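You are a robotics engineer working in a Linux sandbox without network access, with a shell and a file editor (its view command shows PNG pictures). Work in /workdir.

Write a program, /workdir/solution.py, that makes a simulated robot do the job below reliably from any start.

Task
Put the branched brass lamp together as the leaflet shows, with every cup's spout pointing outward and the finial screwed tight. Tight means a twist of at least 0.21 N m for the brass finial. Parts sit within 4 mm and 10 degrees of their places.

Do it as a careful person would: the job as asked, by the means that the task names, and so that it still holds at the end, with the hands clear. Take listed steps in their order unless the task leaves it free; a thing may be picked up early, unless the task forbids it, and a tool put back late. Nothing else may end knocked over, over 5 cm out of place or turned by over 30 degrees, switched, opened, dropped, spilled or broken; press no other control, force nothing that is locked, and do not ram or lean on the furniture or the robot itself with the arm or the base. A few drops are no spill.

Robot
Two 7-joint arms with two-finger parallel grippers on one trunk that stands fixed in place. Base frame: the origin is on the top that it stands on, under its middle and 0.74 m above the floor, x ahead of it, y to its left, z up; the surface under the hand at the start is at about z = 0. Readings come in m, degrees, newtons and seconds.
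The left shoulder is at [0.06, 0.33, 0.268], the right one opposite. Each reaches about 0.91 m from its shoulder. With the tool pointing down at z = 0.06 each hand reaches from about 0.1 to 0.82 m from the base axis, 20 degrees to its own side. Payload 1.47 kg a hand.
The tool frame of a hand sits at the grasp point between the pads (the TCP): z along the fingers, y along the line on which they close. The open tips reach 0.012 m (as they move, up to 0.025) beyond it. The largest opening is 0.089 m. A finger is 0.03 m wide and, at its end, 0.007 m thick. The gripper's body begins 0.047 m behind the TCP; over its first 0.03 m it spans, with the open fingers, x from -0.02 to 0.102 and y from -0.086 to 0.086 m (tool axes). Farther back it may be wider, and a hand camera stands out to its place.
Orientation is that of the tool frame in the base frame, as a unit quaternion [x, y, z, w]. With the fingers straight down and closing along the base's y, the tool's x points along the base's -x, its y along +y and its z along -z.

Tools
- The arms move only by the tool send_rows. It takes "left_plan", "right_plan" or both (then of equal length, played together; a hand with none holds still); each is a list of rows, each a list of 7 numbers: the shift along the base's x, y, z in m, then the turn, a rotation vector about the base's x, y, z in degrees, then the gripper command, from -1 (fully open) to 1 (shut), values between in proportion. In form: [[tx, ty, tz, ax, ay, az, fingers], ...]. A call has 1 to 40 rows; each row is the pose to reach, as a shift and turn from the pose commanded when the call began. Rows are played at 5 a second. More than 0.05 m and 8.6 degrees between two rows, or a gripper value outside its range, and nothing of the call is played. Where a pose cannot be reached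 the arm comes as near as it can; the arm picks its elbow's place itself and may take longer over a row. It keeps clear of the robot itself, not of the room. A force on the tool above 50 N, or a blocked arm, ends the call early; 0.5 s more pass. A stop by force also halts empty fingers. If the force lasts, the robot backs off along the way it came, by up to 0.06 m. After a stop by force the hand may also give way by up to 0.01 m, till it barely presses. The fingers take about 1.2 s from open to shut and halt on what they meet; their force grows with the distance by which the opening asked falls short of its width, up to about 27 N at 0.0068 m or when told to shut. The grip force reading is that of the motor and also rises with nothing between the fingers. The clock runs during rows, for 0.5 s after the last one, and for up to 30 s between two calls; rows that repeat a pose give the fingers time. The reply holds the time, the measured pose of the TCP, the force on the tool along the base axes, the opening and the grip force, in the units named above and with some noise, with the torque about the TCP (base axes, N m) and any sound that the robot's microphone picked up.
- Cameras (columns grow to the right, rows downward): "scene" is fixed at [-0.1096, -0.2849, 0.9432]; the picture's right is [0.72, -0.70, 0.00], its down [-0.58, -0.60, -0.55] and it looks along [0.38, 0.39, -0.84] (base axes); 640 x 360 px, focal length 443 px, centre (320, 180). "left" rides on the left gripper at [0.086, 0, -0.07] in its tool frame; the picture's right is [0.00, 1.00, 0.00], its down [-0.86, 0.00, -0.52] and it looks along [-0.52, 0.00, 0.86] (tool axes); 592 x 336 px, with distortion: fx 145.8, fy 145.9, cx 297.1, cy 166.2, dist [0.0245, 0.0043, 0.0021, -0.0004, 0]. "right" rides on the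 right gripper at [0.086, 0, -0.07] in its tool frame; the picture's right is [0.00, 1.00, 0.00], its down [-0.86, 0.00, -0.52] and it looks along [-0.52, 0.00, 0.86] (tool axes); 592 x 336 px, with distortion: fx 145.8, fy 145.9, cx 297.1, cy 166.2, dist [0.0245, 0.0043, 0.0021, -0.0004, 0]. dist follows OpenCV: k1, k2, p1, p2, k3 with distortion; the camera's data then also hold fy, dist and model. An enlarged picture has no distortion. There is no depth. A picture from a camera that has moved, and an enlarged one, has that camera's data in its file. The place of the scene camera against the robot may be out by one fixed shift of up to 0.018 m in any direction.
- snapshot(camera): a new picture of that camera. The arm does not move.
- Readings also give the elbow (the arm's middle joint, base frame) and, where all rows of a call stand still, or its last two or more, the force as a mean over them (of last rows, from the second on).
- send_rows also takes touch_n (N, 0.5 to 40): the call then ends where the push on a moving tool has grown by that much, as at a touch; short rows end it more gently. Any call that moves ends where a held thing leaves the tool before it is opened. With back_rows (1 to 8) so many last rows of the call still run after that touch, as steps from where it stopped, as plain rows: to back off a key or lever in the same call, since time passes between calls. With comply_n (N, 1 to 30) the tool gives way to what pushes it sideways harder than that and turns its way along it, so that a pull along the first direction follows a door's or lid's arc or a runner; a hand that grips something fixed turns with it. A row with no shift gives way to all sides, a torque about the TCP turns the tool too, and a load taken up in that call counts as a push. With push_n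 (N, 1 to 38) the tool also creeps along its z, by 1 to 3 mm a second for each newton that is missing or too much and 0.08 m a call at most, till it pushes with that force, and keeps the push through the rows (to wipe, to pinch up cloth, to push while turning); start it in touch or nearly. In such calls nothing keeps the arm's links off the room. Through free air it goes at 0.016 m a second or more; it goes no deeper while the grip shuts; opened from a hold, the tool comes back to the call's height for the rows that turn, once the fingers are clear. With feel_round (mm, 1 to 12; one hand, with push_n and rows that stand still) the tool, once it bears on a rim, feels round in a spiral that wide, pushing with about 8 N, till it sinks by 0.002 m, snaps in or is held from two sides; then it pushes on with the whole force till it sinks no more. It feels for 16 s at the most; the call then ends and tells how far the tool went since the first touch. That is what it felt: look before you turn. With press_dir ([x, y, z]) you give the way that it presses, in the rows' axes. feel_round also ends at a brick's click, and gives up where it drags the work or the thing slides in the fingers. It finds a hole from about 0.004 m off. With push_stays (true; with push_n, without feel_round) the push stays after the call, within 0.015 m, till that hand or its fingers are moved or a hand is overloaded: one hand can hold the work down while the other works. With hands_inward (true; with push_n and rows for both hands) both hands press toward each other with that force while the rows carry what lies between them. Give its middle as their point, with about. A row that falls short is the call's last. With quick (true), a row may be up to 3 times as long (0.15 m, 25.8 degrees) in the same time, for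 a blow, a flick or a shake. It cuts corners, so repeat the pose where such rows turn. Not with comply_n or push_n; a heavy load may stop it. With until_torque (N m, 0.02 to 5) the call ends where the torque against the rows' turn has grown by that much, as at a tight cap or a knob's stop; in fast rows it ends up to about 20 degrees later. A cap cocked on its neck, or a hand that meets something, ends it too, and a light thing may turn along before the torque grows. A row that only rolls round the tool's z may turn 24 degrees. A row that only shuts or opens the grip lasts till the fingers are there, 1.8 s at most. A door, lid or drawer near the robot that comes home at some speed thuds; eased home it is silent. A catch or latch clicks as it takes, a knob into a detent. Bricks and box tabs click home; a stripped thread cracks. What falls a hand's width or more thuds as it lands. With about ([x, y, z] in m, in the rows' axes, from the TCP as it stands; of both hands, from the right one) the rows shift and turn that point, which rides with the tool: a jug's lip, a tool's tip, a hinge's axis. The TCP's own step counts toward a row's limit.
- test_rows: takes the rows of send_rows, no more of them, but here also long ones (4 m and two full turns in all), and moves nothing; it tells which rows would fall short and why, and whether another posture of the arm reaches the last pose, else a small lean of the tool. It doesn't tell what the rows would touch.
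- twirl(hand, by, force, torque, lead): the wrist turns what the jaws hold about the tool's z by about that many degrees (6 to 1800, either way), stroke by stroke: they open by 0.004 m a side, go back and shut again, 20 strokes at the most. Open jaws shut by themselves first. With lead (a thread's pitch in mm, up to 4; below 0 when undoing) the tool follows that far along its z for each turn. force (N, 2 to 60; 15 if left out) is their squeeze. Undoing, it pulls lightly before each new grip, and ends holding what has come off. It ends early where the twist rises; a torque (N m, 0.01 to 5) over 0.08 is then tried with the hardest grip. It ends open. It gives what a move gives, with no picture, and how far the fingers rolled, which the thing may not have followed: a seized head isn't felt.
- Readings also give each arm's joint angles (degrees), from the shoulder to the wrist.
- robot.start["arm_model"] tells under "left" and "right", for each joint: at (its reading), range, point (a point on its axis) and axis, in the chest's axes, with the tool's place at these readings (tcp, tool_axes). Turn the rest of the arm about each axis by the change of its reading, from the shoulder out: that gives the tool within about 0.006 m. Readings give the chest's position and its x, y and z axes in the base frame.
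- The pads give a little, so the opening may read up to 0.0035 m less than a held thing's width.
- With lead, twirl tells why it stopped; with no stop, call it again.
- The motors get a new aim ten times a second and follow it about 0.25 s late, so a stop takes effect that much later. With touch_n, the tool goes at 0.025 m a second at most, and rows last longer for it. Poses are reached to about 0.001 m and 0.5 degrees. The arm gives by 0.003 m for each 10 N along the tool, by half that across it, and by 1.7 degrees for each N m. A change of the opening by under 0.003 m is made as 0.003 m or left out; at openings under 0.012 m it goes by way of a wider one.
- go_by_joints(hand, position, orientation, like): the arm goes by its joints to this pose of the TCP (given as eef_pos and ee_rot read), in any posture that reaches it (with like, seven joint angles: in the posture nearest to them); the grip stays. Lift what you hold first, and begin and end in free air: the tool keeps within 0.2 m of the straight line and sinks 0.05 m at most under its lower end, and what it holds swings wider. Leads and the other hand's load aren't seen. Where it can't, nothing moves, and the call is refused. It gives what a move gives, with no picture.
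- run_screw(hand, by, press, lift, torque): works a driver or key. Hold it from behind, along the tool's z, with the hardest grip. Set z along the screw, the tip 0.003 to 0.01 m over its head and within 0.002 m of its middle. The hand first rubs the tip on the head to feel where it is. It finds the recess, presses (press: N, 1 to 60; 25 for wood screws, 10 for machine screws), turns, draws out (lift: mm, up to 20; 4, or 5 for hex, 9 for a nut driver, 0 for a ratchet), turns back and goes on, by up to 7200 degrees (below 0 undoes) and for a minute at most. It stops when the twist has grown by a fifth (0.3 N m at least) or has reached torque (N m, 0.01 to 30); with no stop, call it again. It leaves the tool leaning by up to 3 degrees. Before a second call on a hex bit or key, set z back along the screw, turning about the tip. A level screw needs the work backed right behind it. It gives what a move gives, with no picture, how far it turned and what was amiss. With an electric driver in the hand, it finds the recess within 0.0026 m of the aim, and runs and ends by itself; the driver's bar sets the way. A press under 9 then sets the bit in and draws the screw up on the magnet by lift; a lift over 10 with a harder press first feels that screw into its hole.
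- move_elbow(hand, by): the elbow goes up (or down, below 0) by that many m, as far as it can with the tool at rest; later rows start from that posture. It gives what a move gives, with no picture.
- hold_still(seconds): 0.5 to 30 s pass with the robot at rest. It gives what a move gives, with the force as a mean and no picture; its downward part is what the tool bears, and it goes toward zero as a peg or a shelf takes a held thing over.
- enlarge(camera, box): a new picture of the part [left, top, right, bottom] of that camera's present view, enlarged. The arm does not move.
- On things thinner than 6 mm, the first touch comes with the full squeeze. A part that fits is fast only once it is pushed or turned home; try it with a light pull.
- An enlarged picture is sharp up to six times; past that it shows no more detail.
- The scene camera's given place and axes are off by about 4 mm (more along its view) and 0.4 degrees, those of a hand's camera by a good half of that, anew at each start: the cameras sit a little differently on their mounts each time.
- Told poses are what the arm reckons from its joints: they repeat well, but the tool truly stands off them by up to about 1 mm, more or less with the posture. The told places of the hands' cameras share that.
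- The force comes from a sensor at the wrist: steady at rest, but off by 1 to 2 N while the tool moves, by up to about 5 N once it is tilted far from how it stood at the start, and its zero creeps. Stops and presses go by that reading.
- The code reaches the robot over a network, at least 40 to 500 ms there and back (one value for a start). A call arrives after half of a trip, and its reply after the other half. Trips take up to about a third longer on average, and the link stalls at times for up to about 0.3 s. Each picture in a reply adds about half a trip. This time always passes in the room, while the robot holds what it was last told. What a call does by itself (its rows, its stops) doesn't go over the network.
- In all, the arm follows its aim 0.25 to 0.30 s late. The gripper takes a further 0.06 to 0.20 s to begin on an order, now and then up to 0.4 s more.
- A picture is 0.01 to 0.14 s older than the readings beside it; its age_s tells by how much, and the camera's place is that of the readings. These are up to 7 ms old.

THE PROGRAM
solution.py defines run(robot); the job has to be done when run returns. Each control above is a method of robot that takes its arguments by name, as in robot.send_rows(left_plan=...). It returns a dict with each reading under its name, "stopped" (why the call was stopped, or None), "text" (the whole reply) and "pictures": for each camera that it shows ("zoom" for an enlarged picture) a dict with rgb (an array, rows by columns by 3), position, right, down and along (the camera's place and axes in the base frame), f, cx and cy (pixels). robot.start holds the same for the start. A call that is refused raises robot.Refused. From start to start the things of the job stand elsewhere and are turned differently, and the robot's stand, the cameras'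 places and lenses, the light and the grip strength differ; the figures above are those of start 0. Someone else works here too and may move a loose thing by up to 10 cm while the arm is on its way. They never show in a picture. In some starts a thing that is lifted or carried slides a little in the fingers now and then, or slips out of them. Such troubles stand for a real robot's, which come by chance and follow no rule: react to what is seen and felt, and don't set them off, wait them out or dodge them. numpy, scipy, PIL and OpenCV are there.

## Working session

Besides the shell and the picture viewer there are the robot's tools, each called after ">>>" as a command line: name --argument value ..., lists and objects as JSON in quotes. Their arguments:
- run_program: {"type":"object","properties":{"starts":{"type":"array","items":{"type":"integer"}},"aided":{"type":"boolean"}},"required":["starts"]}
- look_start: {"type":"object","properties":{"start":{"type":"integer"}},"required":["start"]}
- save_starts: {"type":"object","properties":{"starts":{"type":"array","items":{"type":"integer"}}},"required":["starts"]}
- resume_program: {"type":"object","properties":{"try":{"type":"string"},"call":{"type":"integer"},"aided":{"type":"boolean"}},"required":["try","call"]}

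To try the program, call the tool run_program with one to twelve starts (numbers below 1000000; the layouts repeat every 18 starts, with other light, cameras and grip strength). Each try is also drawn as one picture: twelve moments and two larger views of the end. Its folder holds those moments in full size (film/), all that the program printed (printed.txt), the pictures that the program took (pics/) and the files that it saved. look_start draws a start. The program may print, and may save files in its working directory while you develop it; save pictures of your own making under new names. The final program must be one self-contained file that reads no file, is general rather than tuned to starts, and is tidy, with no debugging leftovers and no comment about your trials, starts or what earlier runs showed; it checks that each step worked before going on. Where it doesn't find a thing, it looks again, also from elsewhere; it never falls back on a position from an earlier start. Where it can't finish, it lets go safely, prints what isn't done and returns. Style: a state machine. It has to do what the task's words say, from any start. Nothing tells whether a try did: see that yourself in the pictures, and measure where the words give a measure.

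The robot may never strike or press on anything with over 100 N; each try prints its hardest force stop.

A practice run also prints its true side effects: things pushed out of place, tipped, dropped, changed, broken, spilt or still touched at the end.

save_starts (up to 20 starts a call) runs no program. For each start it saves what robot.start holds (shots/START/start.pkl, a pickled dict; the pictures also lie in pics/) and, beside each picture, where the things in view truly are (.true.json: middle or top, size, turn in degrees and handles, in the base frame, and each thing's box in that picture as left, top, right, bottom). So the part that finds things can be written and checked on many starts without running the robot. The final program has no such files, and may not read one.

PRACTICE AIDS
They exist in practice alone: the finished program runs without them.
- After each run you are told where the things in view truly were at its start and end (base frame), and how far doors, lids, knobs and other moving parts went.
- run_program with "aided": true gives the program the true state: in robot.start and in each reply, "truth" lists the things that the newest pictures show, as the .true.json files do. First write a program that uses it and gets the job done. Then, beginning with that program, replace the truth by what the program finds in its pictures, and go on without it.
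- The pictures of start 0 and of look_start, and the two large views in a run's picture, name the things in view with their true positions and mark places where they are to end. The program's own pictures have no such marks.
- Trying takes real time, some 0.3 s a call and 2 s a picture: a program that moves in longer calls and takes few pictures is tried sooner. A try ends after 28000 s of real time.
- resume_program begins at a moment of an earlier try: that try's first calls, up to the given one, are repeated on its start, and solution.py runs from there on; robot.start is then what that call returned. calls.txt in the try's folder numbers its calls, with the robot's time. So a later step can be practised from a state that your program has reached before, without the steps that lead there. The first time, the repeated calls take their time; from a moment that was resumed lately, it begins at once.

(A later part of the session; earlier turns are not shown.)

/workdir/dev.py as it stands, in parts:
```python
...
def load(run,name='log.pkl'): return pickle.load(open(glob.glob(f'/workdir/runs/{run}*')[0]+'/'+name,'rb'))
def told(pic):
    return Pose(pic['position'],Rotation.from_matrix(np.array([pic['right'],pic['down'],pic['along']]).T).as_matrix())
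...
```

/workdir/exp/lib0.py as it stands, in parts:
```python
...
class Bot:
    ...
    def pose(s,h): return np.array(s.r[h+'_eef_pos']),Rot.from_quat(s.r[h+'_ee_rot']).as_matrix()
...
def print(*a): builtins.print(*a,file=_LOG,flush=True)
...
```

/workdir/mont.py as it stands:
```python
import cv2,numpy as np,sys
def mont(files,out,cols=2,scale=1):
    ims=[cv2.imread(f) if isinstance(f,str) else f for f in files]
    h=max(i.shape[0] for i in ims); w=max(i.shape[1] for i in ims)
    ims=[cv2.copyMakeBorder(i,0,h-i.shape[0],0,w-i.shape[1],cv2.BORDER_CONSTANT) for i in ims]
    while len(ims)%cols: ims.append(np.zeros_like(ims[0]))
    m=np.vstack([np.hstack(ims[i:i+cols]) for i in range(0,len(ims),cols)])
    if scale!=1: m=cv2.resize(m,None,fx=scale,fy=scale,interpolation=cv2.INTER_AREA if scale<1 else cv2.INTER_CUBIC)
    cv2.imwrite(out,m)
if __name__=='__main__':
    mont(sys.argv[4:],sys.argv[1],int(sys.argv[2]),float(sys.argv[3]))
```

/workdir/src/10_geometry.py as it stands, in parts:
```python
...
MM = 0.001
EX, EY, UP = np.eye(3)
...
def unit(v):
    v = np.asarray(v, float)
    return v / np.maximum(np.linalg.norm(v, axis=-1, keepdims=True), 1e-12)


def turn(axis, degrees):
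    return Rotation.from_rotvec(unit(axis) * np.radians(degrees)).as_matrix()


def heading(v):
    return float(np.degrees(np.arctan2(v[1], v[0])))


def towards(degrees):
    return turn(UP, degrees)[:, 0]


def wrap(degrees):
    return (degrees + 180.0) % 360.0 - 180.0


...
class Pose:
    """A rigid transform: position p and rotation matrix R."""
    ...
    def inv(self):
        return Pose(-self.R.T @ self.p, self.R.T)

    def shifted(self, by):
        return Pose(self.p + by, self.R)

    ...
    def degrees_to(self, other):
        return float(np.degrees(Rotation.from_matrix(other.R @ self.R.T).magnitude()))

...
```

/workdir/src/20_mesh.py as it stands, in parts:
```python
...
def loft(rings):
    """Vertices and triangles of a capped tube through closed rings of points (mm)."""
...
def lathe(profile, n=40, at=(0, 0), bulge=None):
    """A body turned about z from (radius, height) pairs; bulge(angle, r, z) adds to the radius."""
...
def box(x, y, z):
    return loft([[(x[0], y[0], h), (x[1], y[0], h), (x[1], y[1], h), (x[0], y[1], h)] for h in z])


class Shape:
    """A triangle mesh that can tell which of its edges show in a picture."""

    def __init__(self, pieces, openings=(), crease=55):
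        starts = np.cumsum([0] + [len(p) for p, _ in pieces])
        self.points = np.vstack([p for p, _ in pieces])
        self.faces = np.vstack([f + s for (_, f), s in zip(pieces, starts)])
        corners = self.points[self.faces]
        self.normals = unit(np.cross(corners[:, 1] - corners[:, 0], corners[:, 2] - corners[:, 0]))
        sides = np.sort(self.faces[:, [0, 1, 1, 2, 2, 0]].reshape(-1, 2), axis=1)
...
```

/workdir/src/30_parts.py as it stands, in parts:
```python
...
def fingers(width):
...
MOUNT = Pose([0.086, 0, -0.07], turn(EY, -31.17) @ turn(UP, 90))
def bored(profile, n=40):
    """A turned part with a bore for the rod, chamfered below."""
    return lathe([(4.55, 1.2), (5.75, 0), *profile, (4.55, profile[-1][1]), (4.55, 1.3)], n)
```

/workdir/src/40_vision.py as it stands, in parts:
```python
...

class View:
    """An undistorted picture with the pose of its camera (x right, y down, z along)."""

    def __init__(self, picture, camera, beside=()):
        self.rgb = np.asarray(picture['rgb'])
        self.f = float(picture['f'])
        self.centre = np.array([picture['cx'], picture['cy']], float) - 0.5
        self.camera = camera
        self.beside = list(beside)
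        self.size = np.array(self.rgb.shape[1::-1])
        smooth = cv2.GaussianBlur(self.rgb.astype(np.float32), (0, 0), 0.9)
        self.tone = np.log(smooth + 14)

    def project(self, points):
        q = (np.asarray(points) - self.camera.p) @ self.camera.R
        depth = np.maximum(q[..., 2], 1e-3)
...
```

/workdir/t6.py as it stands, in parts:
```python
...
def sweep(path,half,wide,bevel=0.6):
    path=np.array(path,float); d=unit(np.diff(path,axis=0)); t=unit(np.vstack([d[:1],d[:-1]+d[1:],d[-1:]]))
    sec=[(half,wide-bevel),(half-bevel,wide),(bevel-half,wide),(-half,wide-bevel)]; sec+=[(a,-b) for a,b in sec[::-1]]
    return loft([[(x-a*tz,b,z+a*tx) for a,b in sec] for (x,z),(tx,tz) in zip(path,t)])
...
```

View /workdir/m0.png

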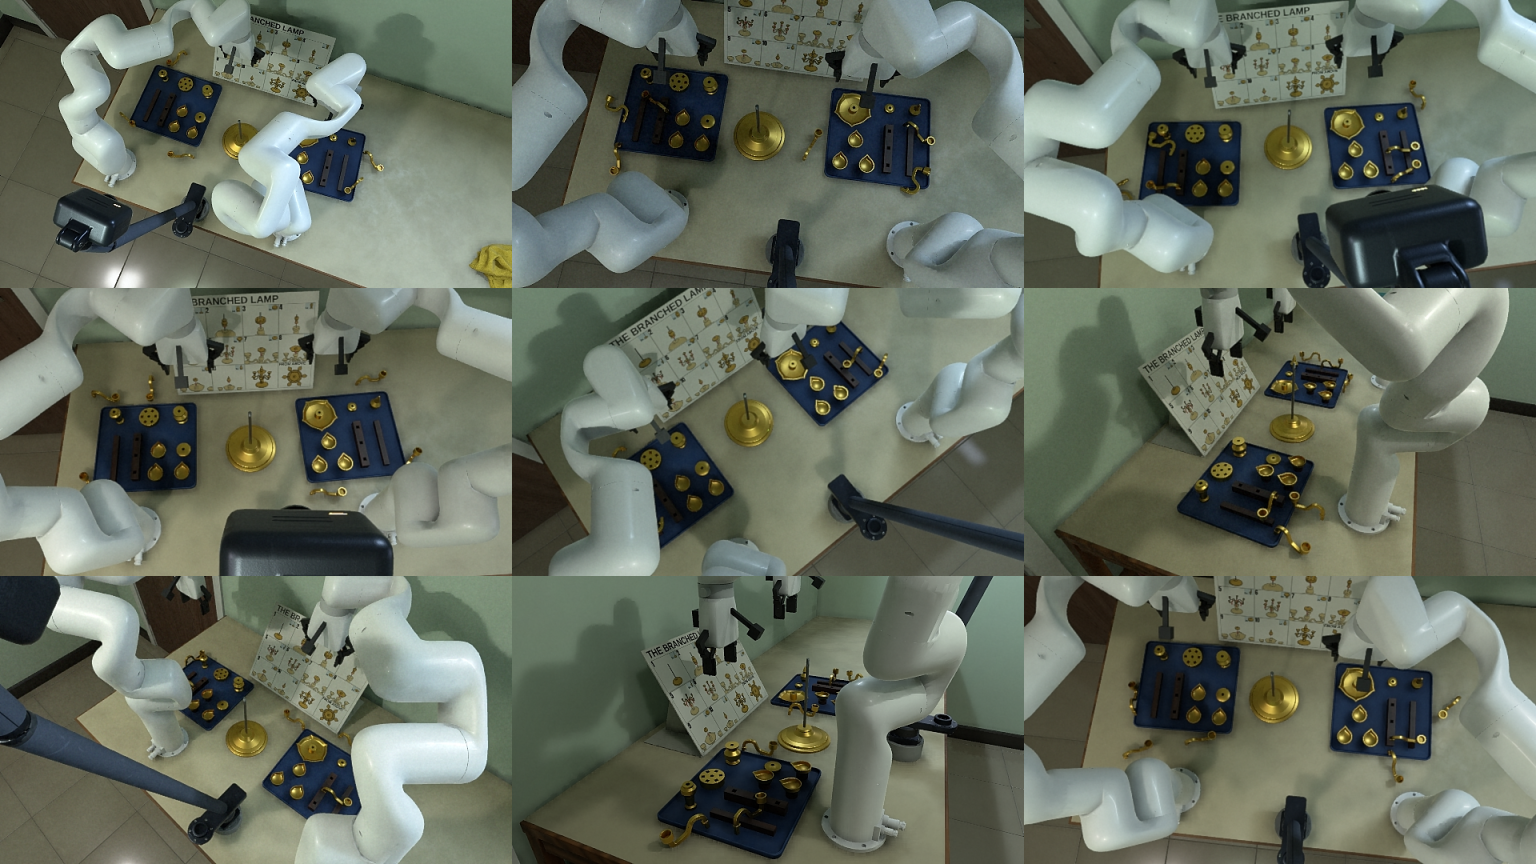

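```bash
cd /workdir; cat >> src/20_mesh.py <<'E'
E
python3 - <<'E'
s=open('/workdir/src/20_mesh.py').read()
s=s.replace('''class Shape:
''','''def sweep(path, half=4.0, wide=3.87, bevel=0.6):
    """A square bar along a path in the xz plane."""
    path = np.array(path, float)
    d = unit(np.diff(path, axis=0))
    tangents = unit(np.vstack([d[:1], d[:-1] + d[1:], d[-1:]]))
    section = [(half, wide - bevel), (half - bevel, wide), (bevel - half, wide), (-half, wide - bevel)]
    section += [(a, -b) for a, b in section[::-1]]
    return loft([[(x - a * tz, b, z + a * tx) for a, b in section] for (x, z), (tx, tz) in zip(path, tangents)])


class Shape:
''')
open('/workdir/src/20_mesh.py','w').write(s)
E
cat >> src/30_parts.py <<'E'

def spout(a, r, z):
    return 9.8 * np.exp(-np.abs(wrap(np.degrees(a))) / 14.65) * np.clip((z - 16.7) / 15.6, 0, 1) ** 1.26 * (r > 12)


def dish_points(a, r, z):
    return 8.2 * np.exp(-np.abs((np.degrees(a) + 36) % 72 - 36) / 6.4) * np.clip((z - 5) / 9.2, 0, 1) * (r > 30)


HOLES = [Pose(20 * MM * (towards(a) + UP), turn(UP, a)) for a in range(0, 360, 60)]
SOCKET = np.array([75.9, 0, 24]) * MM
ROD_TOP = 0.236

SHAPES = {
    'foot': Shape([lathe([(74, 0), (73.5, 6.5), (71, 8), (65.8, 8.4), (64.1, 12.7), (55.8, 14.4), (27, 22.7),
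                          (19.3, 31.8), (21.5, 35.3), (19.1, 40)], 72),
                   lathe([(3.85, 39), (3.85, 100), (3.85, 160), (3.85, 220), (3.85, 234.8), (2.7, 236)], 24)]),
    'thick stem': Shape([bored([(18, 0), (17.7, 4.1), (12.2, 7.4), (12.5, 9.3), (20.7, 17), (20.7, 28.9),
                                (12, 38.3), (11.6, 41.5), (16.8, 45.8), (17.1, 50)])]),
    'hub': Shape([bored([(26, 0), (29, 3), (29, 19.4), (28.4, 20)], 48)],
                 [hole(4.2 * MM * np.array([(1, 1, 0), (-1, 1, 0), (-1, -1, 0), (1, -1, 0)])) / MM for hole in HOLES]),
    'slim stem': Shape([bored([(12.3, 0), (12.4, 5.8), (8.9, 10.1), (10.3, 31.7), (15.7, 41.4), (15.6, 52.2),
                               (10.5, 56.5), (11, 60)])]),
    'arm': Shape([sweep([(0.4, 4), (1.1, 11.3), (2, 15.7), (3.5, 18.5), (6, 21), (14.1, 24.7), (17.8, 25.4),
                         (21.7, 24.8), (25.6, 23.2), (28.8, 20), (35.6, 8.3), (38, 4.4), (41.7, 1.5), (45.1, -0.2),
                         (65, -4.3), (68, -4.5), (70.9, -3.3), (73.6, -0.8), (74.9, 3.3), (75.8, 12.3)]),
                  sweep([(0, -15), (0, 0.5)], 3.87, 3.9, 0.5),
                  box((-4.1, 7.9), (-4.5, 4.5), (0, 4.5)),
                  lathe([(6.2, 12), (11.4, 17.2), (11.4, 30.9), (9.45, 30.9), (9.45, 17)], 32, (75.9, 0))],
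                 crease=60),
    'cup': Shape([lathe([(7, 0), (8, 1), (8, 16.7), (19.2, 21.9), (20.7, 25.9), (20.7, 32.3), (18.7, 32.3),
                         (18.2, 25.9), (10, 21.9)], 72, bulge=spout)]),
    'ring': Shape([bored([(11.4, 0), (20.6, 2.8), (20.5, 11.3), (10.4, 14)])]),
    'dish': Shape([lathe([(4.55, 1.2), (5.75, 0), (20, 0), (42, 5), (48.3, 14.2), (46.1, 14.2), (40, 6), (12.25, 4),
                          (12.25, 24), (4.55, 24), (4.55, 1.3)], 90, bulge=dish_points)]),
    'bead': Shape([bored([(10, 0), (14.2, 3.4), (14.2, 12.7), (10.2, 16)])]),
    'finial': Shape([lathe([(4.55, 10), (4.55, 1.2), (5.75, 0), (11.1, 0), (11, 5), (16, 11.2), (15.9, 23.5),
                            (7.1, 34.4), (8.9, 40.7), (1.5, 63.3)])]),
}


E
cat > src/50_kinematics.py <<'E'
# ---------------------------------------------------------------- kinematics

class Chain:
    """The joints of one robot arm. All methods work on many postures at once."""

    EASY = np.array([0, -20, 0, 120, 0, 80, 0.0])
    FLIPPED = np.array([0, -20, 0, 120, 170, -80, 0.0])
    CARE = np.array([0.6, 0.3, 1, 0.1, 0.5, 0.1, 0])

    def __init__(self, model, chest):
        self.zero = np.array(model['at'], float)
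        self.low, self.high = np.array(model['range'], float).T + [[4], [-4]]
        self.point = chest(model['point'])
        self.axis = unit(np.array(model['axis']) @ chest.R.T)
        self.tool = chest * Pose(model['tcp'], square(np.transpose(model['tool_axes'])))
        self.skew = np.cross(np.eye(3), self.axis[:, None])

    def forward(self, joints):
        """Tool positions and rotations, and each joint's point and axis."""
        a = np.radians(np.atleast_2d(joints) - self.zero)[..., None, None]
        steps = np.eye(3) + np.sin(a) * self.skew + (1 - np.cos(a)) * (self.skew @ self.skew)
        R, shift = np.tile(np.eye(3), (len(a), 1, 1)), 0
        points, axes = [], []
        for i in range(7):
            points.append(R @ self.point[i] + shift)
            axes.append(R @ self.axis[i])
            R = R @ steps[:, i]
            shift = points[i] - R @ self.point[i]
        return R @ self.tool.p + shift, R @ self.tool.R, np.stack(points, 1), np.stack(axes, 1)

    def solve(self, poses, start=None, style=EASY):
        """Joint angles for the poses, from start or else in a style, and whether each pose is reached."""
        goal = np.array([pose.p for pose in poses])
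        axes_wanted = np.array([pose.R for pose in poses])
        away = goal - 0.2 * axes_wanted[:, :, 2] - self.point[0]
        liked = np.tile(style, (len(poses), 1))
        liked[:, 0] = np.degrees(np.arctan2(away[:, 1], away[:, 0])) * self.axis[0, 2]
        joints = liked.copy() if start is None else np.array(start, float)
        rounds = 24 if start is None else 10
        for k in range(rounds + 1):
            p, R, points, axes = self.forward(joints)
            miss = np.c_[goal - p, 0.3 * Rotation.from_matrix(axes_wanted @ R.swapaxes(1, 2)).as_rotvec()]
            if k == rounds:
                break
            J = np.concatenate([np.cross(axes, p[:, None] - points), 0.3 * axes], 2).swapaxes(1, 2)
            drift = 0.3 * self.CARE * np.radians(liked - joints) * (start is None and k < rounds - 5)
            rest = miss - np.einsum('ijk,ik->ij', J, drift)
            step = drift + np.einsum('ikj,ik->ij', J, np.linalg.solve(J @ J.swapaxes(1, 2) + 1e-4 * np.eye(6),
                                                                    rest[..., None])[..., 0])
            step[:, :6] /= np.maximum(1, np.abs(step[:, :6]).max(1, keepdims=True) / 0.4)
            joints += np.degrees(step)
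            joints[:, :6] = np.clip(joints[:, :6], self.low[:6], self.high[:6])
            if start is None:
                joints[:, 6] = wrap(joints[:, 6])
        return joints, (np.linalg.norm(miss, axis=1) < 0.001) & (np.abs(joints[:, 6]) < self.high[6] - 4)


E
python3 - <<'E'
s=open('/workdir/src/10_geometry.py').read()
s=s.replace('''def heading(v):''','''def square(R):
    """The rotation nearest to a rounded matrix."""
    return Rotation.from_matrix(R).as_matrix()


def heading(v):''')
open('/workdir/src/10_geometry.py','w').write(s)
E
cat > t9.py <<'E'
from dev import *
for s in range(0,18,3):
    st=pickle.load(open(f'shots/{s}/start.pkl','rb'))
    print(s,st['chest position'],np.array(st['chest axes']).ravel())
    for h in ('left','right'):
        T=Pose(st[h+'_eef_pos'],Rotation.from_quat(st[h+'_ee_rot']).as_matrix()); m=T.inv()*told(st['pictures'][h])
        print('  ',h,T.p,m.p*1e3,m.degrees_to(MOUNT),{k:v for k,v in st['pictures'][h].items() if k in('f','fy','cx','cy','dist')},st['arm_model'][h]['point'][0],st[h+'_joint angles'])
chest=Pose(st['chest position'],square(np.transpose(st['chest axes'])))
c=Chain(st['arm_model']['right'],chest)
def tool(az,tilt=0,roll=0): return turn(UP,az)@turn(EX,roll)@turn(EY,tilt)@np.diag([1.,-1,-1])
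P=[Pose([.35,-.1,.05],tool(a,t)) for a in range(0,360,30) for t in (0,40,-45)]
t=time.time(); q,ok=c.solve(P); print(time.time()-t); print(np.c_[np.round(q),ok])
t=time.time(); q,ok=c.solve(P*20); print(time.time()-t)
E
python3 t9.py
```

```text
0 [-0.0, 0.0, 0.268] [ 1.      0.0004  0.     -0.0004  1.      0.      0.      0.      1.    ]
   left [0.4445 0.3325 0.285 ] [ 86.2982   0.9726 -70.    ] 0.06409766596675896 {'f': 145.8, 'cx': 297.1, 'cy': 166.2, 'fy': 145.9, 'dist': array([ 0.0245,  0.0043,  0.0021, -0.0004,  0.    ])} [0.06, 0.33, 0.0] [64.4, -33.1, -51.8, 124.5, -25.9, 78.7, -156.9]
   right [0.5142 0.0124 0.2476] [ 86.1  -0.6 -70.7] 0.10210784167061765 {'f': 145.8, 'cx': 297.1, 'cy': 166.2, 'fy': 145.9, 'dist': array([ 0.0245,  0.0043,  0.0021, -0.0004,  0.    ])} [0.06, -0.33, 0.0] [21.0, 19.5, 19.3, 89.7, -6.7, 71.9, -138.6]
3 [-0.0001, 0.0001, 0.2678] [1. 0. 0. 0. 1. 0. 0. 0. 1.]
   left [0.3793 0.0948 0.3091] [ 85.8398  -1.5398 -69.8255] 0.09785811486486061 {'f': 145.8, 'cx': 297.1, 'cy': 166.2, 'fy': 145.9, 'dist': array([ 0.0245,  0.0043,  0.0021, -0.0004,  0.    ])} [0.06, 0.33, 0.0] [47.2, -16.3, -9.5, 120.1, -2.6, 76.0, -141.3]
   right [ 0.6651 -0.3294  0.2158] [ 85.1992   0.4704 -70.8   ] 0.1284462762837575 {'f': 145.8, 'cx': 297.1, 'cy': 166.2, 'fy': 145.9, 'dist': array([ 0.0245,  0.0043,  0.0021, -0.0004,  0.    ])} [0.06, -0.33, 0.0] [-33.7, 35.2, 47.2, 81.5, -26.1, 74.6, -164.9]
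6 [0.0001, -0.0, 0.268] [ 1.      0.0004  0.     -0.0004  1.      0.      0.      0.      1.    ]
   left [0.3625 0.1502 0.3215] [ 86.9601  -0.0259 -70.1741] 0.062037048213597006 {'f': 145.8, 'cx': 297.1, 'cy': 166.2, 'fy': 145.9, 'dist': array([ 0.0245,  0.0043,  0.0021, -0.0004,  0.    ])} [0.06, 0.33, 0.0] [61.4, -27.7, -24.1, 125.3, -11.1, 80.4, -138.2]
   right [ 0.4212 -0.1932  0.2476] [ 85.1588  -0.1588 -70.6709] 0.06290639379744764 {'f': 145.8, 'cx': 297.1, 'cy': 166.2, 'fy': 145.9, 'dist': array([ 0.0245,  0.0043,  0.0021, -0.0004,  0.    ])} [0.06, -0.33, 0.0] [81.0, -29.2, -51.8, 129.9, -23.9, 70.7, -138.6]
9 [0.0, -0.0002, 0.268] [ 1.      0.0004  0.     -0.0004  1.      0.      0.      0.      1.    ]
   left [0.4349 0.2566 0.3092] [ 85.5018  -0.829  -69.9   ] 0.09956487491685778 {'f': 145.8, 'cx': 297.1, 'cy': 166.2, 'fy': 145.9, 'dist': array([ 0.0245,  0.0043,  0.0021, -0.0004,  0.    ])} [0.06, 0.33, 0.0] [69.3, -29.9, -46.2, 121.7, -21.4, 80.7, -149.1]
   right [ 0.4356 -0.1553  0.2529] [ 85.441    0.3    -70.4293] 0.061760602704930695 {'f': 145.8, 'cx': 297.1, 'cy': 166.2, 'fy': 145.9, 'dist': array([ 0.0245,  0.0043,  0.0021, -0.0004,  0.    ])} [0.06, -0.33, 0.0] [83.4, -19.8, -52.4, 124.5, -16.7, 68.8, -141.1]
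12 [-0.0, -0.0, 0.2679] [ 1.      0.0004  0.     -0.0004  1.      0.      0.      0.      1.    ]
   left [0.3821 0.2621 0.307 ] [ 86.5602  -0.3    -69.9733] 0.0797498078474688 {'f': 145.8, 'cx': 297.1, 'cy': 166.2, 'fy': 145.9, 'dist': array([ 0.0245,  0.0043,  0.0021, -0.0004,  0.    ])} [0.06, 0.33, 0.0] [79.2, -49.3, -45.3, 129.0, -32.7, 90.2, -134.4]
   right [ 0.3842 -0.0763  0.2895] [ 85.2015  -0.3416 -70.5985] 0.1159279357092287 {'f': 145.8, 'cx': 297.1, 'cy': 166.2, 'fy': 145.9, 'dist': array([ 0.0245,  0.0043,  0.0021, -0.0004,  0.    ])} [0.06, -0.33, 0.0] [42.1, -12.9, -3.6, 120.3, -1.0, 72.6, -141.3]
15 [0.0001, -0.0001, 0.2679] [ 1.      0.0004  0.     -0.0004  1.      0.      0.      0.      1.    ]
   left [0.4602 0.2391 0.3099] [ 84.7   0.5 -70. ] 0.061704204143337604 {'f': 145.8, 'cx': 297.1, 'cy': 166.2, 'fy': 145.9, 'dist': array([ 0.0245,  0.0043,  0.0021, -0.0004,  0.    ])} [0.06, 0.33, 0.0] [70.6, -21.9, -48.7, 116.9, -16.6, 78.4, -152.5]
   right [ 0.3783 -0.1008  0.299 ] [ 86.2593   0.0727 -70.4727] 0.08507855531101316 {'f': 145.8, 'cx': 297.1, 'cy': 166.2, 'fy': 145.9, 'dist': array([ 0.0245,  0.0043,  0.0021, -0.0004,  0.    ])} [0.06, -0.33, 0.0] [48.6, -17.2, -11.2, 122.6, -3.5, 74.3, -141.2]
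0.011511087417602539
[[  38.    2.    0.  150.   -0.   29.   38.    1.]
 [  26.   26.    2.  117.   17.   75.   18.    1.]
 [  51.    0.   -1.  158. -107.   34.  150.    1.]
 [  38.    2.   -0.  150.   -0.   29.    8.    1.]
 [  36.   29.    0.  111.    4.   80.    4.    1.]
 [  47.   21.    2.  173.   16.  -59.    4.    1.]
 [  38.    2.   -0.  150.   -0.   29.  -22.    1.]
 [  45.   28.   -1.  112.  -10.   79.  -10.    1.]
 [ 126.  -63. -100.  171.   32.  -47.  -91.    1.]
 [  38.    2.   -0.  150.   -0.   29.  -52.    1.]
 [  54.   23.   -2.  122.  -24.   71.  -23.    1.]
 [  20.    3.    2.  155.   88.   41. -148.    1.]
 [  38.    2.   -0.  150.   -0.   29.  -82.    1.]
 [  59.   15.   -3.  135.  -42.   58.  -32.    1.]
 [  15.   12.    3.  142.   56.   55. -148.    1.]
 [  39.    2.   -0.  150.   -0.   29. -112.    1.]
 [  58.    6.   -3.  149.  -66.   44.  -38.    1.]
 [  17.   22.    3.  126.   34.   69. -153.    1.]
 [  39.    2.   -0.  150.   -0.   29. -142.    1.]
 [  49.   -1.   -3.  157. -103.   28.  -37.    1.]
 [  25.   29.    2.  112.   18.   80. -163.    1.]
 [  39.    2.   -0.  150.   -0.   29. -172.    0.]
 [ -64.  -55.  100.  169.  -38.  -58. -110.    1.]
 [  36.   33.    0.  105.    4.   86. -176.    0.]
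 [  38.    2.    0.  150.   -0.   29.  158.    1.]
 [  33.   -1.    4.  157.  132.   20.   29.    1.]
 [  46.   32.   -1.  107.  -10.   84.  170.    0.]
 [  38.    2.    0.  150.   -0.   29.  128.    1.]
 [  23.    1.    3.  155.   85.   35.   39.    1.]
 [  55.   26.   -2.  118.  -25.   76.  158.    1.]
 [  38.    2.    0.  150.   -0.   29.   98.    1.]
 [  17.   10.    3.  143.   54.   51.   36.    1.]
 [  62.   18.   -3.  133.  -43.   63.  151.    1.]
 [  38.    2.    0.  150.   -0.   29.   68.    1.]
 [  19.   19.    3.  129.   33.   64.   29.    1.]
 [  61.    8.   -2.  148.  -69.   49.  147.    1.]]
0.09034919738769531
```

```bash
cd /workdir; grep -n enlarge runs/008_start3/calls.txt | head -5; cat > t9.py <<'E'
from dev import *
L=load('008')
import re
calls=[l for l in open('runs/008_start3/calls.txt') if 'enlarge' in l]
print(len(L),len(calls))
for l,c in list(zip(L,calls))[20:]:
    p=l['pic']; z=p['f']/145.8
    print(l['tag'],round(z,2),'undist centre',np.round([(296-p['cx'])/z+297.1,(167.5-p['cy'])/z+166.2],1),c.strip()[:150])
print({k:v for k,v in p.items() if k!='rgb'})
E
python3 t9.py
```

```text
3:3 5.1 s enlarge
7:7 14.9 s enlarge
13:13 24.3 s enlarge
16:16 26.8 s enlarge
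19:19 29.4 s enlarge
51 51
step 6.0 undist centre [296.6 182. ] 67 70.5 s enlarge
step 6.0 undist centre [296.8 183.2] 70 73.1 s enlarge
step 6.0 undist centre [296.9 186.4] 73 75.6 s enlarge
step 5.99 undist centre [297.3 177.6] 76 78.2 s enlarge
foot 3.03 undist centre [296.4  90. ] 81 85.6 s enlarge
rod 6.03 undist centre [296.6 222. ] 82 86.0 s enlarge
foot6 6.03 undist centre [296.4  94.5] 83 86.4 s enlarge
foot 3.0 undist centre [297.5 148.8] 87 93.1 s enlarge
rod 6.13 undist centre [297.4 303.1] 88 93.5 s enlarge
foot6 5.97 undist centre [297.4 156.3] 89 93.8 s enlarge
foot 3.0 undist centre [296.6 136.4] 93 99.5 s enlarge
rod 6.03 undist centre [296.6 223.4] 94 99.9 s enlarge
foot6 5.99 undist centre [296.6 138. ] 95 100.2 s enlarge
lying 4.53 undist centre [297.6  79.8] 100 110.1 s enlarge
lying 4.49 undist centre [297.  153.9] 102 111.6 s enlarge
lying 4.53 undist centre [380.6  79.7] 104 113.6 s enlarge
lying 4.53 undist centre [213.7  78.2] 106 116.3 s enlarge
lying 4.56 undist centre [295.1  40.4] 108 118.8 s enlarge
upright 4.5 undist centre [297.1 174.7] 112 128.9 s enlarge
upright 4.49 undist centre [352.9 138.1] 114 130.4 s enlarge
upright 4.5 undist centre [240.9 136.6] 116 132.3 s enlarge
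upright 4.53 undist centre [297.5  80.1] 118 134.2 s enlarge
cup 6.03 undist centre [297.8  79.1] 122 142.7 s enlarge
cup 6.01 undist centre [297.4 188.1] 124 144.4 s enlarge
cup 5.99 undist centre [375.4 171.5] 126 146.9 s enlarge
cup 6.0 undist centre [217.3 171.1] 128 148.8 s enlarge
dish 3.04 undist centre [297.   78.6] 130 150.5 s enlarge
dish 3.0 undist centre [296.9 172.8] 132 152.2 s enlarge
rack 3.04 undist centre [297.   79.7] 134 154.9 s enlarge
rack 3.01 undist centre [297.  184.6] 136 156.8 s enlarge
rack 3.03 undist centre [423.2  79.4] 138 159.7 s enlarge
{'position': array([ 0.175 , -0.4052,  0.1712]), 'right': array([0.993 , 0.1177, 0.0006]), 'down': array([ 0.1006, -0.8513,  0.5149]), 'along': array([ 0.0611, -0.5114, -0.8572]), 'f': 441.7, 'cx': -86.0, 'cy': 430.5, 'age_s': 0.118}
```

```bash
cd /workdir; cat > src/60_hand.py <<'E'
# ---------------------------------------------------------------- the robot

WIDEST = 0.089
PICTURE = np.array([592, 336])


class Trouble(Exception):
    """A step did not work out."""


def facing(azimuth, tilt=0.0):
    """Tool axes pointing down, the camera toward an azimuth; a positive tilt lowers the camera."""
    return turn(UP, azimuth) @ turn(EY, tilt) @ np.diag([1.0, -1, -1])


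def between(start, goal, count):
    """Poses along the straight way to a goal."""
    spin = Rotation.from_matrix(goal.R @ start.R.T).as_rotvec()
    return [Pose(start.p + t * (goal.p - start.p), Rotation.from_rotvec(t * spin).as_matrix() @ start.R)
            for t in np.arange(1, count + 1) / count]


class Link:
    """Calls the robot and keeps its newest readings."""

    def __init__(self, robot):
        self.robot = robot
        self.readings = dict(robot.start)

    def __call__(self, control, **arguments):
        try:
            reply = getattr(self.robot, control)(**arguments)
        except self.robot.Refused as refusal:
            raise Trouble(f'{control} was refused: {refusal}') from None
        self.readings.update(reply)
        return reply


class Hand:
    """One arm with its gripper and camera."""

    def __init__(self, link, name):
        self.link, self.name = link, name
        self.side = 1 if name == 'left' else -1
        start = link.readings
        chest = Pose(start['chest position'], square(np.transpose(start['chest axes'])))
        self.chain = Chain(start['arm_model'][name], chest)
        self.optics = start['pictures'][name]
        self.mount = MOUNT
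        self.bias = np.zeros(3)
        self.opening = WIDEST
        self.held = None
        self.grasp = None

    def read(self, what):
        return np.array(self.link.readings[f'{self.name}_{what}'], float)

    @property
    def pose(self):
        return Pose(self.read('eef_pos') + self.bias, Rotation.from_quat(self.read('ee_rot')).as_matrix())

    @property
    def joints(self):
        return self.read('joint angles')

    @property
    def width(self):
        return float(self.read('width'))

    def rows(self, poses, start):
        jaws = float(np.clip(1 - 2 * self.opening / WIDEST, -1, 1))
        return {f'{self.name}_plan': [
            [*(pose.p - start.p).tolist(),
             *Rotation.from_matrix(pose.R @ start.R.T).as_rotvec(degrees=True).tolist(), jaws] for pose in poses]}

    def follow(self, poses, **options):
        """Play poses as rows; returns why the robot stopped, if it did."""
        start = self.pose
        for k in range(0, len(poses), 40):
            stopped = self.link('send_rows', **self.rows(poses[k:k + 40], start), **options)['stopped']
            if stopped:
                return stopped
            start = poses[k:k + 40][-1]
        return None

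    def glide(self, goal, step=0.04, **options):
        start = self.pose
        count = int(max(np.linalg.norm(goal.p - start.p) / step, start.degrees_to(goal) / 8)) + 1
        return self.follow(between(start, goal, count) + [goal], **options)

    def swing_to(self, joints):
        p, R = self.chain.forward(joints)[:2]
        return self.link('go_by_joints', hand=self.name, position=p[0].tolist(), like=joints.tolist(),
                         orientation=Rotation.from_matrix(R[0]).as_quat().tolist())['stopped']

    def set_jaws(self, opening):
        self.opening = min(opening, WIDEST)
        return self.follow([self.pose])

    def look(self, points, least=2.0):
        """A picture of the points, enlarged at least so many times and pieced together if need be."""
        q = (self.pose * MOUNT).inv()(points)
        middle = np.array([self.optics['cx'], self.optics['cy']])
        pixels = np.clip(self.optics['f'] * q[:, :2] / np.maximum(q[:, 2:], 0.02) + middle, 0, PICTURE)
        low, high = pixels.min(0), pixels.max(0)
        overlap = 5
        counts = np.maximum(np.ceil((high - low - overlap) / (PICTURE / least - overlap)), 1).astype(int)
        size = PICTURE * max((((high - low - overlap) / counts + overlap) / PICTURE).max(), 1 / 6)
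        span = np.minimum(counts * (size - overlap) + overlap, PICTURE)
        corner = np.clip((low + high - span) / 2, 0, PICTURE - span)
        tiles = []
        for place in np.ndindex(*counts):
            at = corner + (span - size) * place / np.maximum(counts - 1, 1)
            box = np.clip([at, at + size], 0, PICTURE).ravel().tolist()
            tiles.append(self.link('enlarge', camera=self.name, box=box)['pictures']['zoom'])
        told = Pose(tiles[0]['position'], square(np.transpose([tiles[0][k] for k in ('right', 'down', 'along')])))
        tool = told * MOUNT.inv()
        self.bias = tool.p - self.read('eef_pos')
        view = View(*stitch(tiles), tool * self.mount, [(fingers(self.width), tool)])
        view.tool = tool
        return view


E
python3 - <<'E'
s=open('/workdir/src/40_vision.py').read()
s=s.replace('''class View:
    """An undistorted picture with the pose of its camera (x right, y down, z along)."""

    def __init__(self, picture, camera, beside=()):
        self.rgb = np.asarray(picture['rgb'])
        self.f = float(picture['f'])
        self.centre = np.array([picture['cx'], picture['cy']], float) - 0.5
''','''def stitch(tiles):
    """One picture, its focal length and its centre from enlargements taken at one place."""
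    f = float(tiles[0]['f'])
    centres = [np.array([tile['cx'], tile['cy']], float) - 0.5 for tile in tiles]
    if len(tiles) == 1:
        return np.asarray(tiles[0]['rgb']), f, centres[0]
    scales = [f / tile['f'] for tile in tiles]
    low = np.min([-k * c for k, c in zip(scales, centres)], 0)
    high = np.max([k * (PICTURE - 2 - c) for k, c in zip(scales, centres)], 0)
    size = tuple((high - low).astype(int).tolist())
    total, weights = 0, 0
    for tile, k, c in zip(tiles, scales, centres):
        warp = np.c_[k * np.eye(2), -k * c - low]
        rgb = np.asarray(tile['rgb'], np.float32)
        inward = cv2.distanceTransform(np.pad(np.ones(rgb.shape[:2], np.uint8), 1), cv2.DIST_L1, 3)[1:-1, 1:-1]
        weight = cv2.warpAffine(inward, warp, size)[..., None] + 1e-4
        total = total + weight * cv2.warpAffine(rgb, warp, size, borderMode=cv2.BORDER_REPLICATE)
        weights = weights + weight
    return np.round(total / weights).astype(np.uint8), f, -low


class View:
    """An undistorted picture with the pose of its camera (x right, y down, z along)."""

    def __init__(self, rgb, f, centre, camera, beside=()):
        self.rgb, self.f, self.centre = rgb, f, centre
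''')
open('/workdir/src/40_vision.py','w').write(s)
E
cat > exp/log.py <<'E'


import builtins, pickle, time
np.set_printoptions(precision=4, suppress=True, linewidth=200)
_LOG = open('log.txt', 'w')
_VIEWS = []
_LINK = []
def log(*a): builtins.print(('%6.1f' % _LINK[0].readings['time']) if _LINK else '', *a, file=_LOG, flush=True)
_look = Hand.look
def _logged_look(self, points, *a, **k):
    v = _look(self, points, *a, **k)
    if not _LINK: _LINK.append(self.link)
    n = len(_VIEWS); v.number = n
    cv2.imwrite('v%03d.png' % n, v.rgb[:, :, ::-1])
    _VIEWS.append(dict(f=v.f, centre=v.centre, tool=(v.tool.p, v.tool.R), mount=(self.mount.p, self.mount.R), hand=self.name, width=self.width,
                       time=self.link.readings['time'], truth=self.link.readings.get('truth'), joints=self.joints))
    pickle.dump(_VIEWS, open('views.pkl', 'wb'))
    return v
Hand.look = _logged_look
E
cat > exp/e6.py <<'E'
def run(robot):
    link=Link(robot); _LINK.append(link); H=[Hand(link,n) for n in ('left','right')]
    for h in H:
        h.glide(h.pose.shifted(UP*0.06))
    def go(h,p,az=0,tilt=0):
        q,ok=h.chain.solve([Pose(p,facing(az,tilt))]); s=h.swing_to(q[0]); log(h.name,p,ok,np.round(q[0]),h.joints,s)
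    for h in H:
        p=h.pose; h.glide(Pose([min(p.p[0],.5),p.p[1],.39],p.R))
    for h in sorted(H,key=lambda h:-h.side*h.pose.p[1]):
        go(h,[.36,h.side*.6,.4],h.side*40)
    for h in H:
        s=h.side
        area=np.array([(x,s*y,0) for x in (.03,.62) for y in (-.06,.7)])
        for c in [(.42,.54),(.33,.33),(.52,.33),(.42,.1)]:
            go(h,[c[0]-.086,s*c[1],.38])
            h.look(area,3.6)
            h.look(h.pose([(x,y,z) for x in (-.018,.018) for y in (-.06,.06) for z in (-.03,.015)]))
        h.look(np.array([(x,y,z) for x in (.4,.7) for y in (-.3,.3) for z in (0,.28)]),1)
        h.look(np.array([(x,y,z) for x in (-.2,.1) for y in (-.3,.3) for z in (0,.4)]),1)
        go(h,[.36,s*.6,.4],s*40)
E
cat > build.sh <<'E'
#!/bin/bash
cd /workdir
if [ $# -eq 0 ]; then cat src/[0-9]*.py > solution.py; else cat src/[0-9]*.py exp/log.py "$@" > solution.py; fi
python3 -c "import ast;ast.parse(open('solution.py').read())"
E
chmod +x build.sh; ./build.sh exp/e6.py
```

```text
(no output)
```

>>> run_program --starts '[6]' --aided true

```text
start 6: the program ran to its end; ended at 57 s after 94 calls; force stops 0; side effects: none; picture: runs/009_start6/film.png
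truly, at the start (base frame, m): brass lamp foot middle [0.28, 0.015, 0.118], turned -106.0 degrees; thick brass stem middle [0.386, 0.218, 0.029], turned -90.0 degrees; brass hub middle [0.389, 0.313, 0.014], turned -90.0 degrees; slim brass stem middle [0.389, 0.403, 0.034], turned -90.0 degrees; wide brass ring middle [0.281, 0.21, 0.011], turned -90.0 degrees; brass oil dish middle [0.372, -0.196, 0.016], turned -88.0 degrees; small brass bead middle [0.392, -0.3, 0.012], turned -88.0 degrees; lamp arm middle [0.129, -0.19, 0.018], turned -95.0 degrees; oil cup middle [0.212, -0.247, 0.02], turned 2.0 degrees; lamp arm middle [0.485, -0.373, 0.018], turned -79.0 degrees; oil cup middle [0.209, -0.174, 0.02], turned 2.0 degrees; lamp arm middle [0.207, -0.434, 0.022], turned -47.0 degrees; oil cup middle [0.278, -0.209, 0.02], turned 2.0 degrees; lamp arm middle [0.174, 0.473, 0.018], turned 11.0 degrees; oil cup middle [0.212, 0.283, 0.02], turned 0.0 degrees; lamp arm middle [0.466, 0.448, 0.018], turned -106.0 degrees
truly, at the end (base frame, m): brass lamp foot middle [0.28, 0.015, 0.118], turned -106.0 degrees; thick brass stem middle [0.386, 0.218, 0.029], turned -90.0 degrees; brass hub middle [0.389, 0.313, 0.014], turned -90.0 degrees; slim brass stem middle [0.389, 0.403, 0.034], turned -90.0 degrees; wide brass ring middle [0.281, 0.21, 0.011], turned -90.0 degrees; brass oil dish middle [0.372, -0.196, 0.016], turned -88.0 degrees; small brass bead middle [0.392, -0.3, 0.012], turned -88.0 degrees; lamp arm middle [0.129, -0.19, 0.018], turned -95.0 degrees; oil cup middle [0.212, -0.247, 0.02], turned 2.0 degrees; lamp arm middle [0.485, -0.373, 0.018], turned -79.0 degrees; oil cup middle [0.209, -0.174, 0.02], turned 2.0 degrees; lamp arm middle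 [0.207, -0.434, 0.022], turned -47.0 degrees; oil cup middle [0.278, -0.209, 0.02], turned 2.0 degrees; lamp arm middle [0.174, 0.473, 0.018], turned 11.0 degrees; oil cup middle [0.212, 0.283, 0.02], turned 0.0 degrees; lamp arm middle [0.466, 0.448, 0.018], turned -106.0 degrees
```

```bash
cd /workdir; cat runs/009*/log.txt; ls runs/009*; python3 - <<'E'
import cv2,glob
from mont import mont
fs=sorted(glob.glob('/workdir/runs/009*/v*.png'))
print([cv2.imread(f).shape for f in fs])
mont([fs[i] for i in (0,2,4,6)],'m0.png',2,0.7)
mont([fs[i] for i in (1,3,5,7,8,9,18,19)],'m1.png',3,0.8)
E
```

```text
   8.7 right [0.36, -0.6, 0.4] [ True] [-42. -13.  -0. 102.  -0.  91.  -2.] [-40.5 -12.8  -1.3 102.2  -0.2  90.6  -1.6] None
  12.2 left [0.36, 0.6, 0.4] [ True] [-42. -13.  -0. 102.  -0.  91.  -2.] [-40.3 -12.8  -1.6 102.1  -0.1  90.8  -1.6] None
  13.8 left [0.33399999999999996, 0.54, 0.38] [ True] [-37. -25.  -0. 116.  -0.  89. -37.] [-35.8 -24.9  -1.2 116.   -0.5  88.7 -37. ] None
  18.4 left [0.24400000000000002, 0.33, 0.38] [ True] [  0. -55.  -0. 133.  -0. 102.  -0.] [  0.1 -55.4   0.2 133.   -0.1 102.1   0.2] None
  22.2 left [0.43400000000000005, 0.33, 0.38] [ True] [  0. -19.   0. 111.  -0.  88.  -0.] [  0.  -19.3   0.  111.5  -0.1  87.8   0. ] None
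  27.7 left [0.33399999999999996, 0.1, 0.38] [ True] [ 40. -22.   0. 114.   0.  88.  40.] [ 38.  -22.5   1.5 114.    0.5  88.3  39.4] None
  34.4 left [0.36, 0.6, 0.4] [ True] [-42. -13.  -0. 102.  -0.  91.  -2.] [-40.4 -13.   -1.4 102.2  -0.2  90.6  -2. ] None
  36.0 right [0.33399999999999996, -0.54, 0.38] [ True] [-37. -25.  -0. 116.  -0.  89. -37.] [-36.2 -25.1  -0.8 116.2  -0.5  88.6 -37. ] None
  40.5 right [0.24400000000000002, -0.33, 0.38] [ True] [ -0. -55.  -0. 133.  -0. 102.   0.] [  0.1 -55.5   0.1 133.1  -0.2 102.    0.3] None
  44.9 right [0.43400000000000005, -0.33, 0.38] [ True] [ -0. -19.  -0. 111.  -0.  88.   0.] [  0.  -19.6   0.1 111.8  -0.1  87.6   0.2] None
  50.4 right [0.33399999999999996, -0.1, 0.38] [ True] [ 40. -22.   0. 114.   0.  88.  40.] [ 38.  -22.4   1.4 113.9   0.4  88.4  39.5] None
  57.3 right [0.36, -0.6, 0.4] [ True] [-42. -13.  -0. 102.  -0.  91.  -2.] [-40.3 -12.9  -1.4 102.2  -0.2  90.6  -1.8] None
calls.txt
film
film.png
log.txt
pics
printed.txt
solution.py
v000.png
v001.png
v002.png
v003.png
v004.png
v005.png
v006.png
v007.png
v008.png
v009.png
v010.png
v011.png
v012.png
v013.png
v014.png
v015.png
v016.png
v017.png
v018.png
v019.png
views.pkl
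[(957, 1654, 3), (335, 592, 3), (644, 1680, 3), (335, 592, 3), (948, 1697, 3), (335, 592, 3), (947, 1632, 3), (335, 592, 3), (335, 592, 3), (335, 592, 3), (946, 1630, 3), (335, 592, 3), (641, 1674, 3), (335, 592, 3), (946, 1695, 3), (335, 592, 3), (957, 1654, 3), (335, 592, 3), (335, 592, 3), (335, 592, 3)]
```

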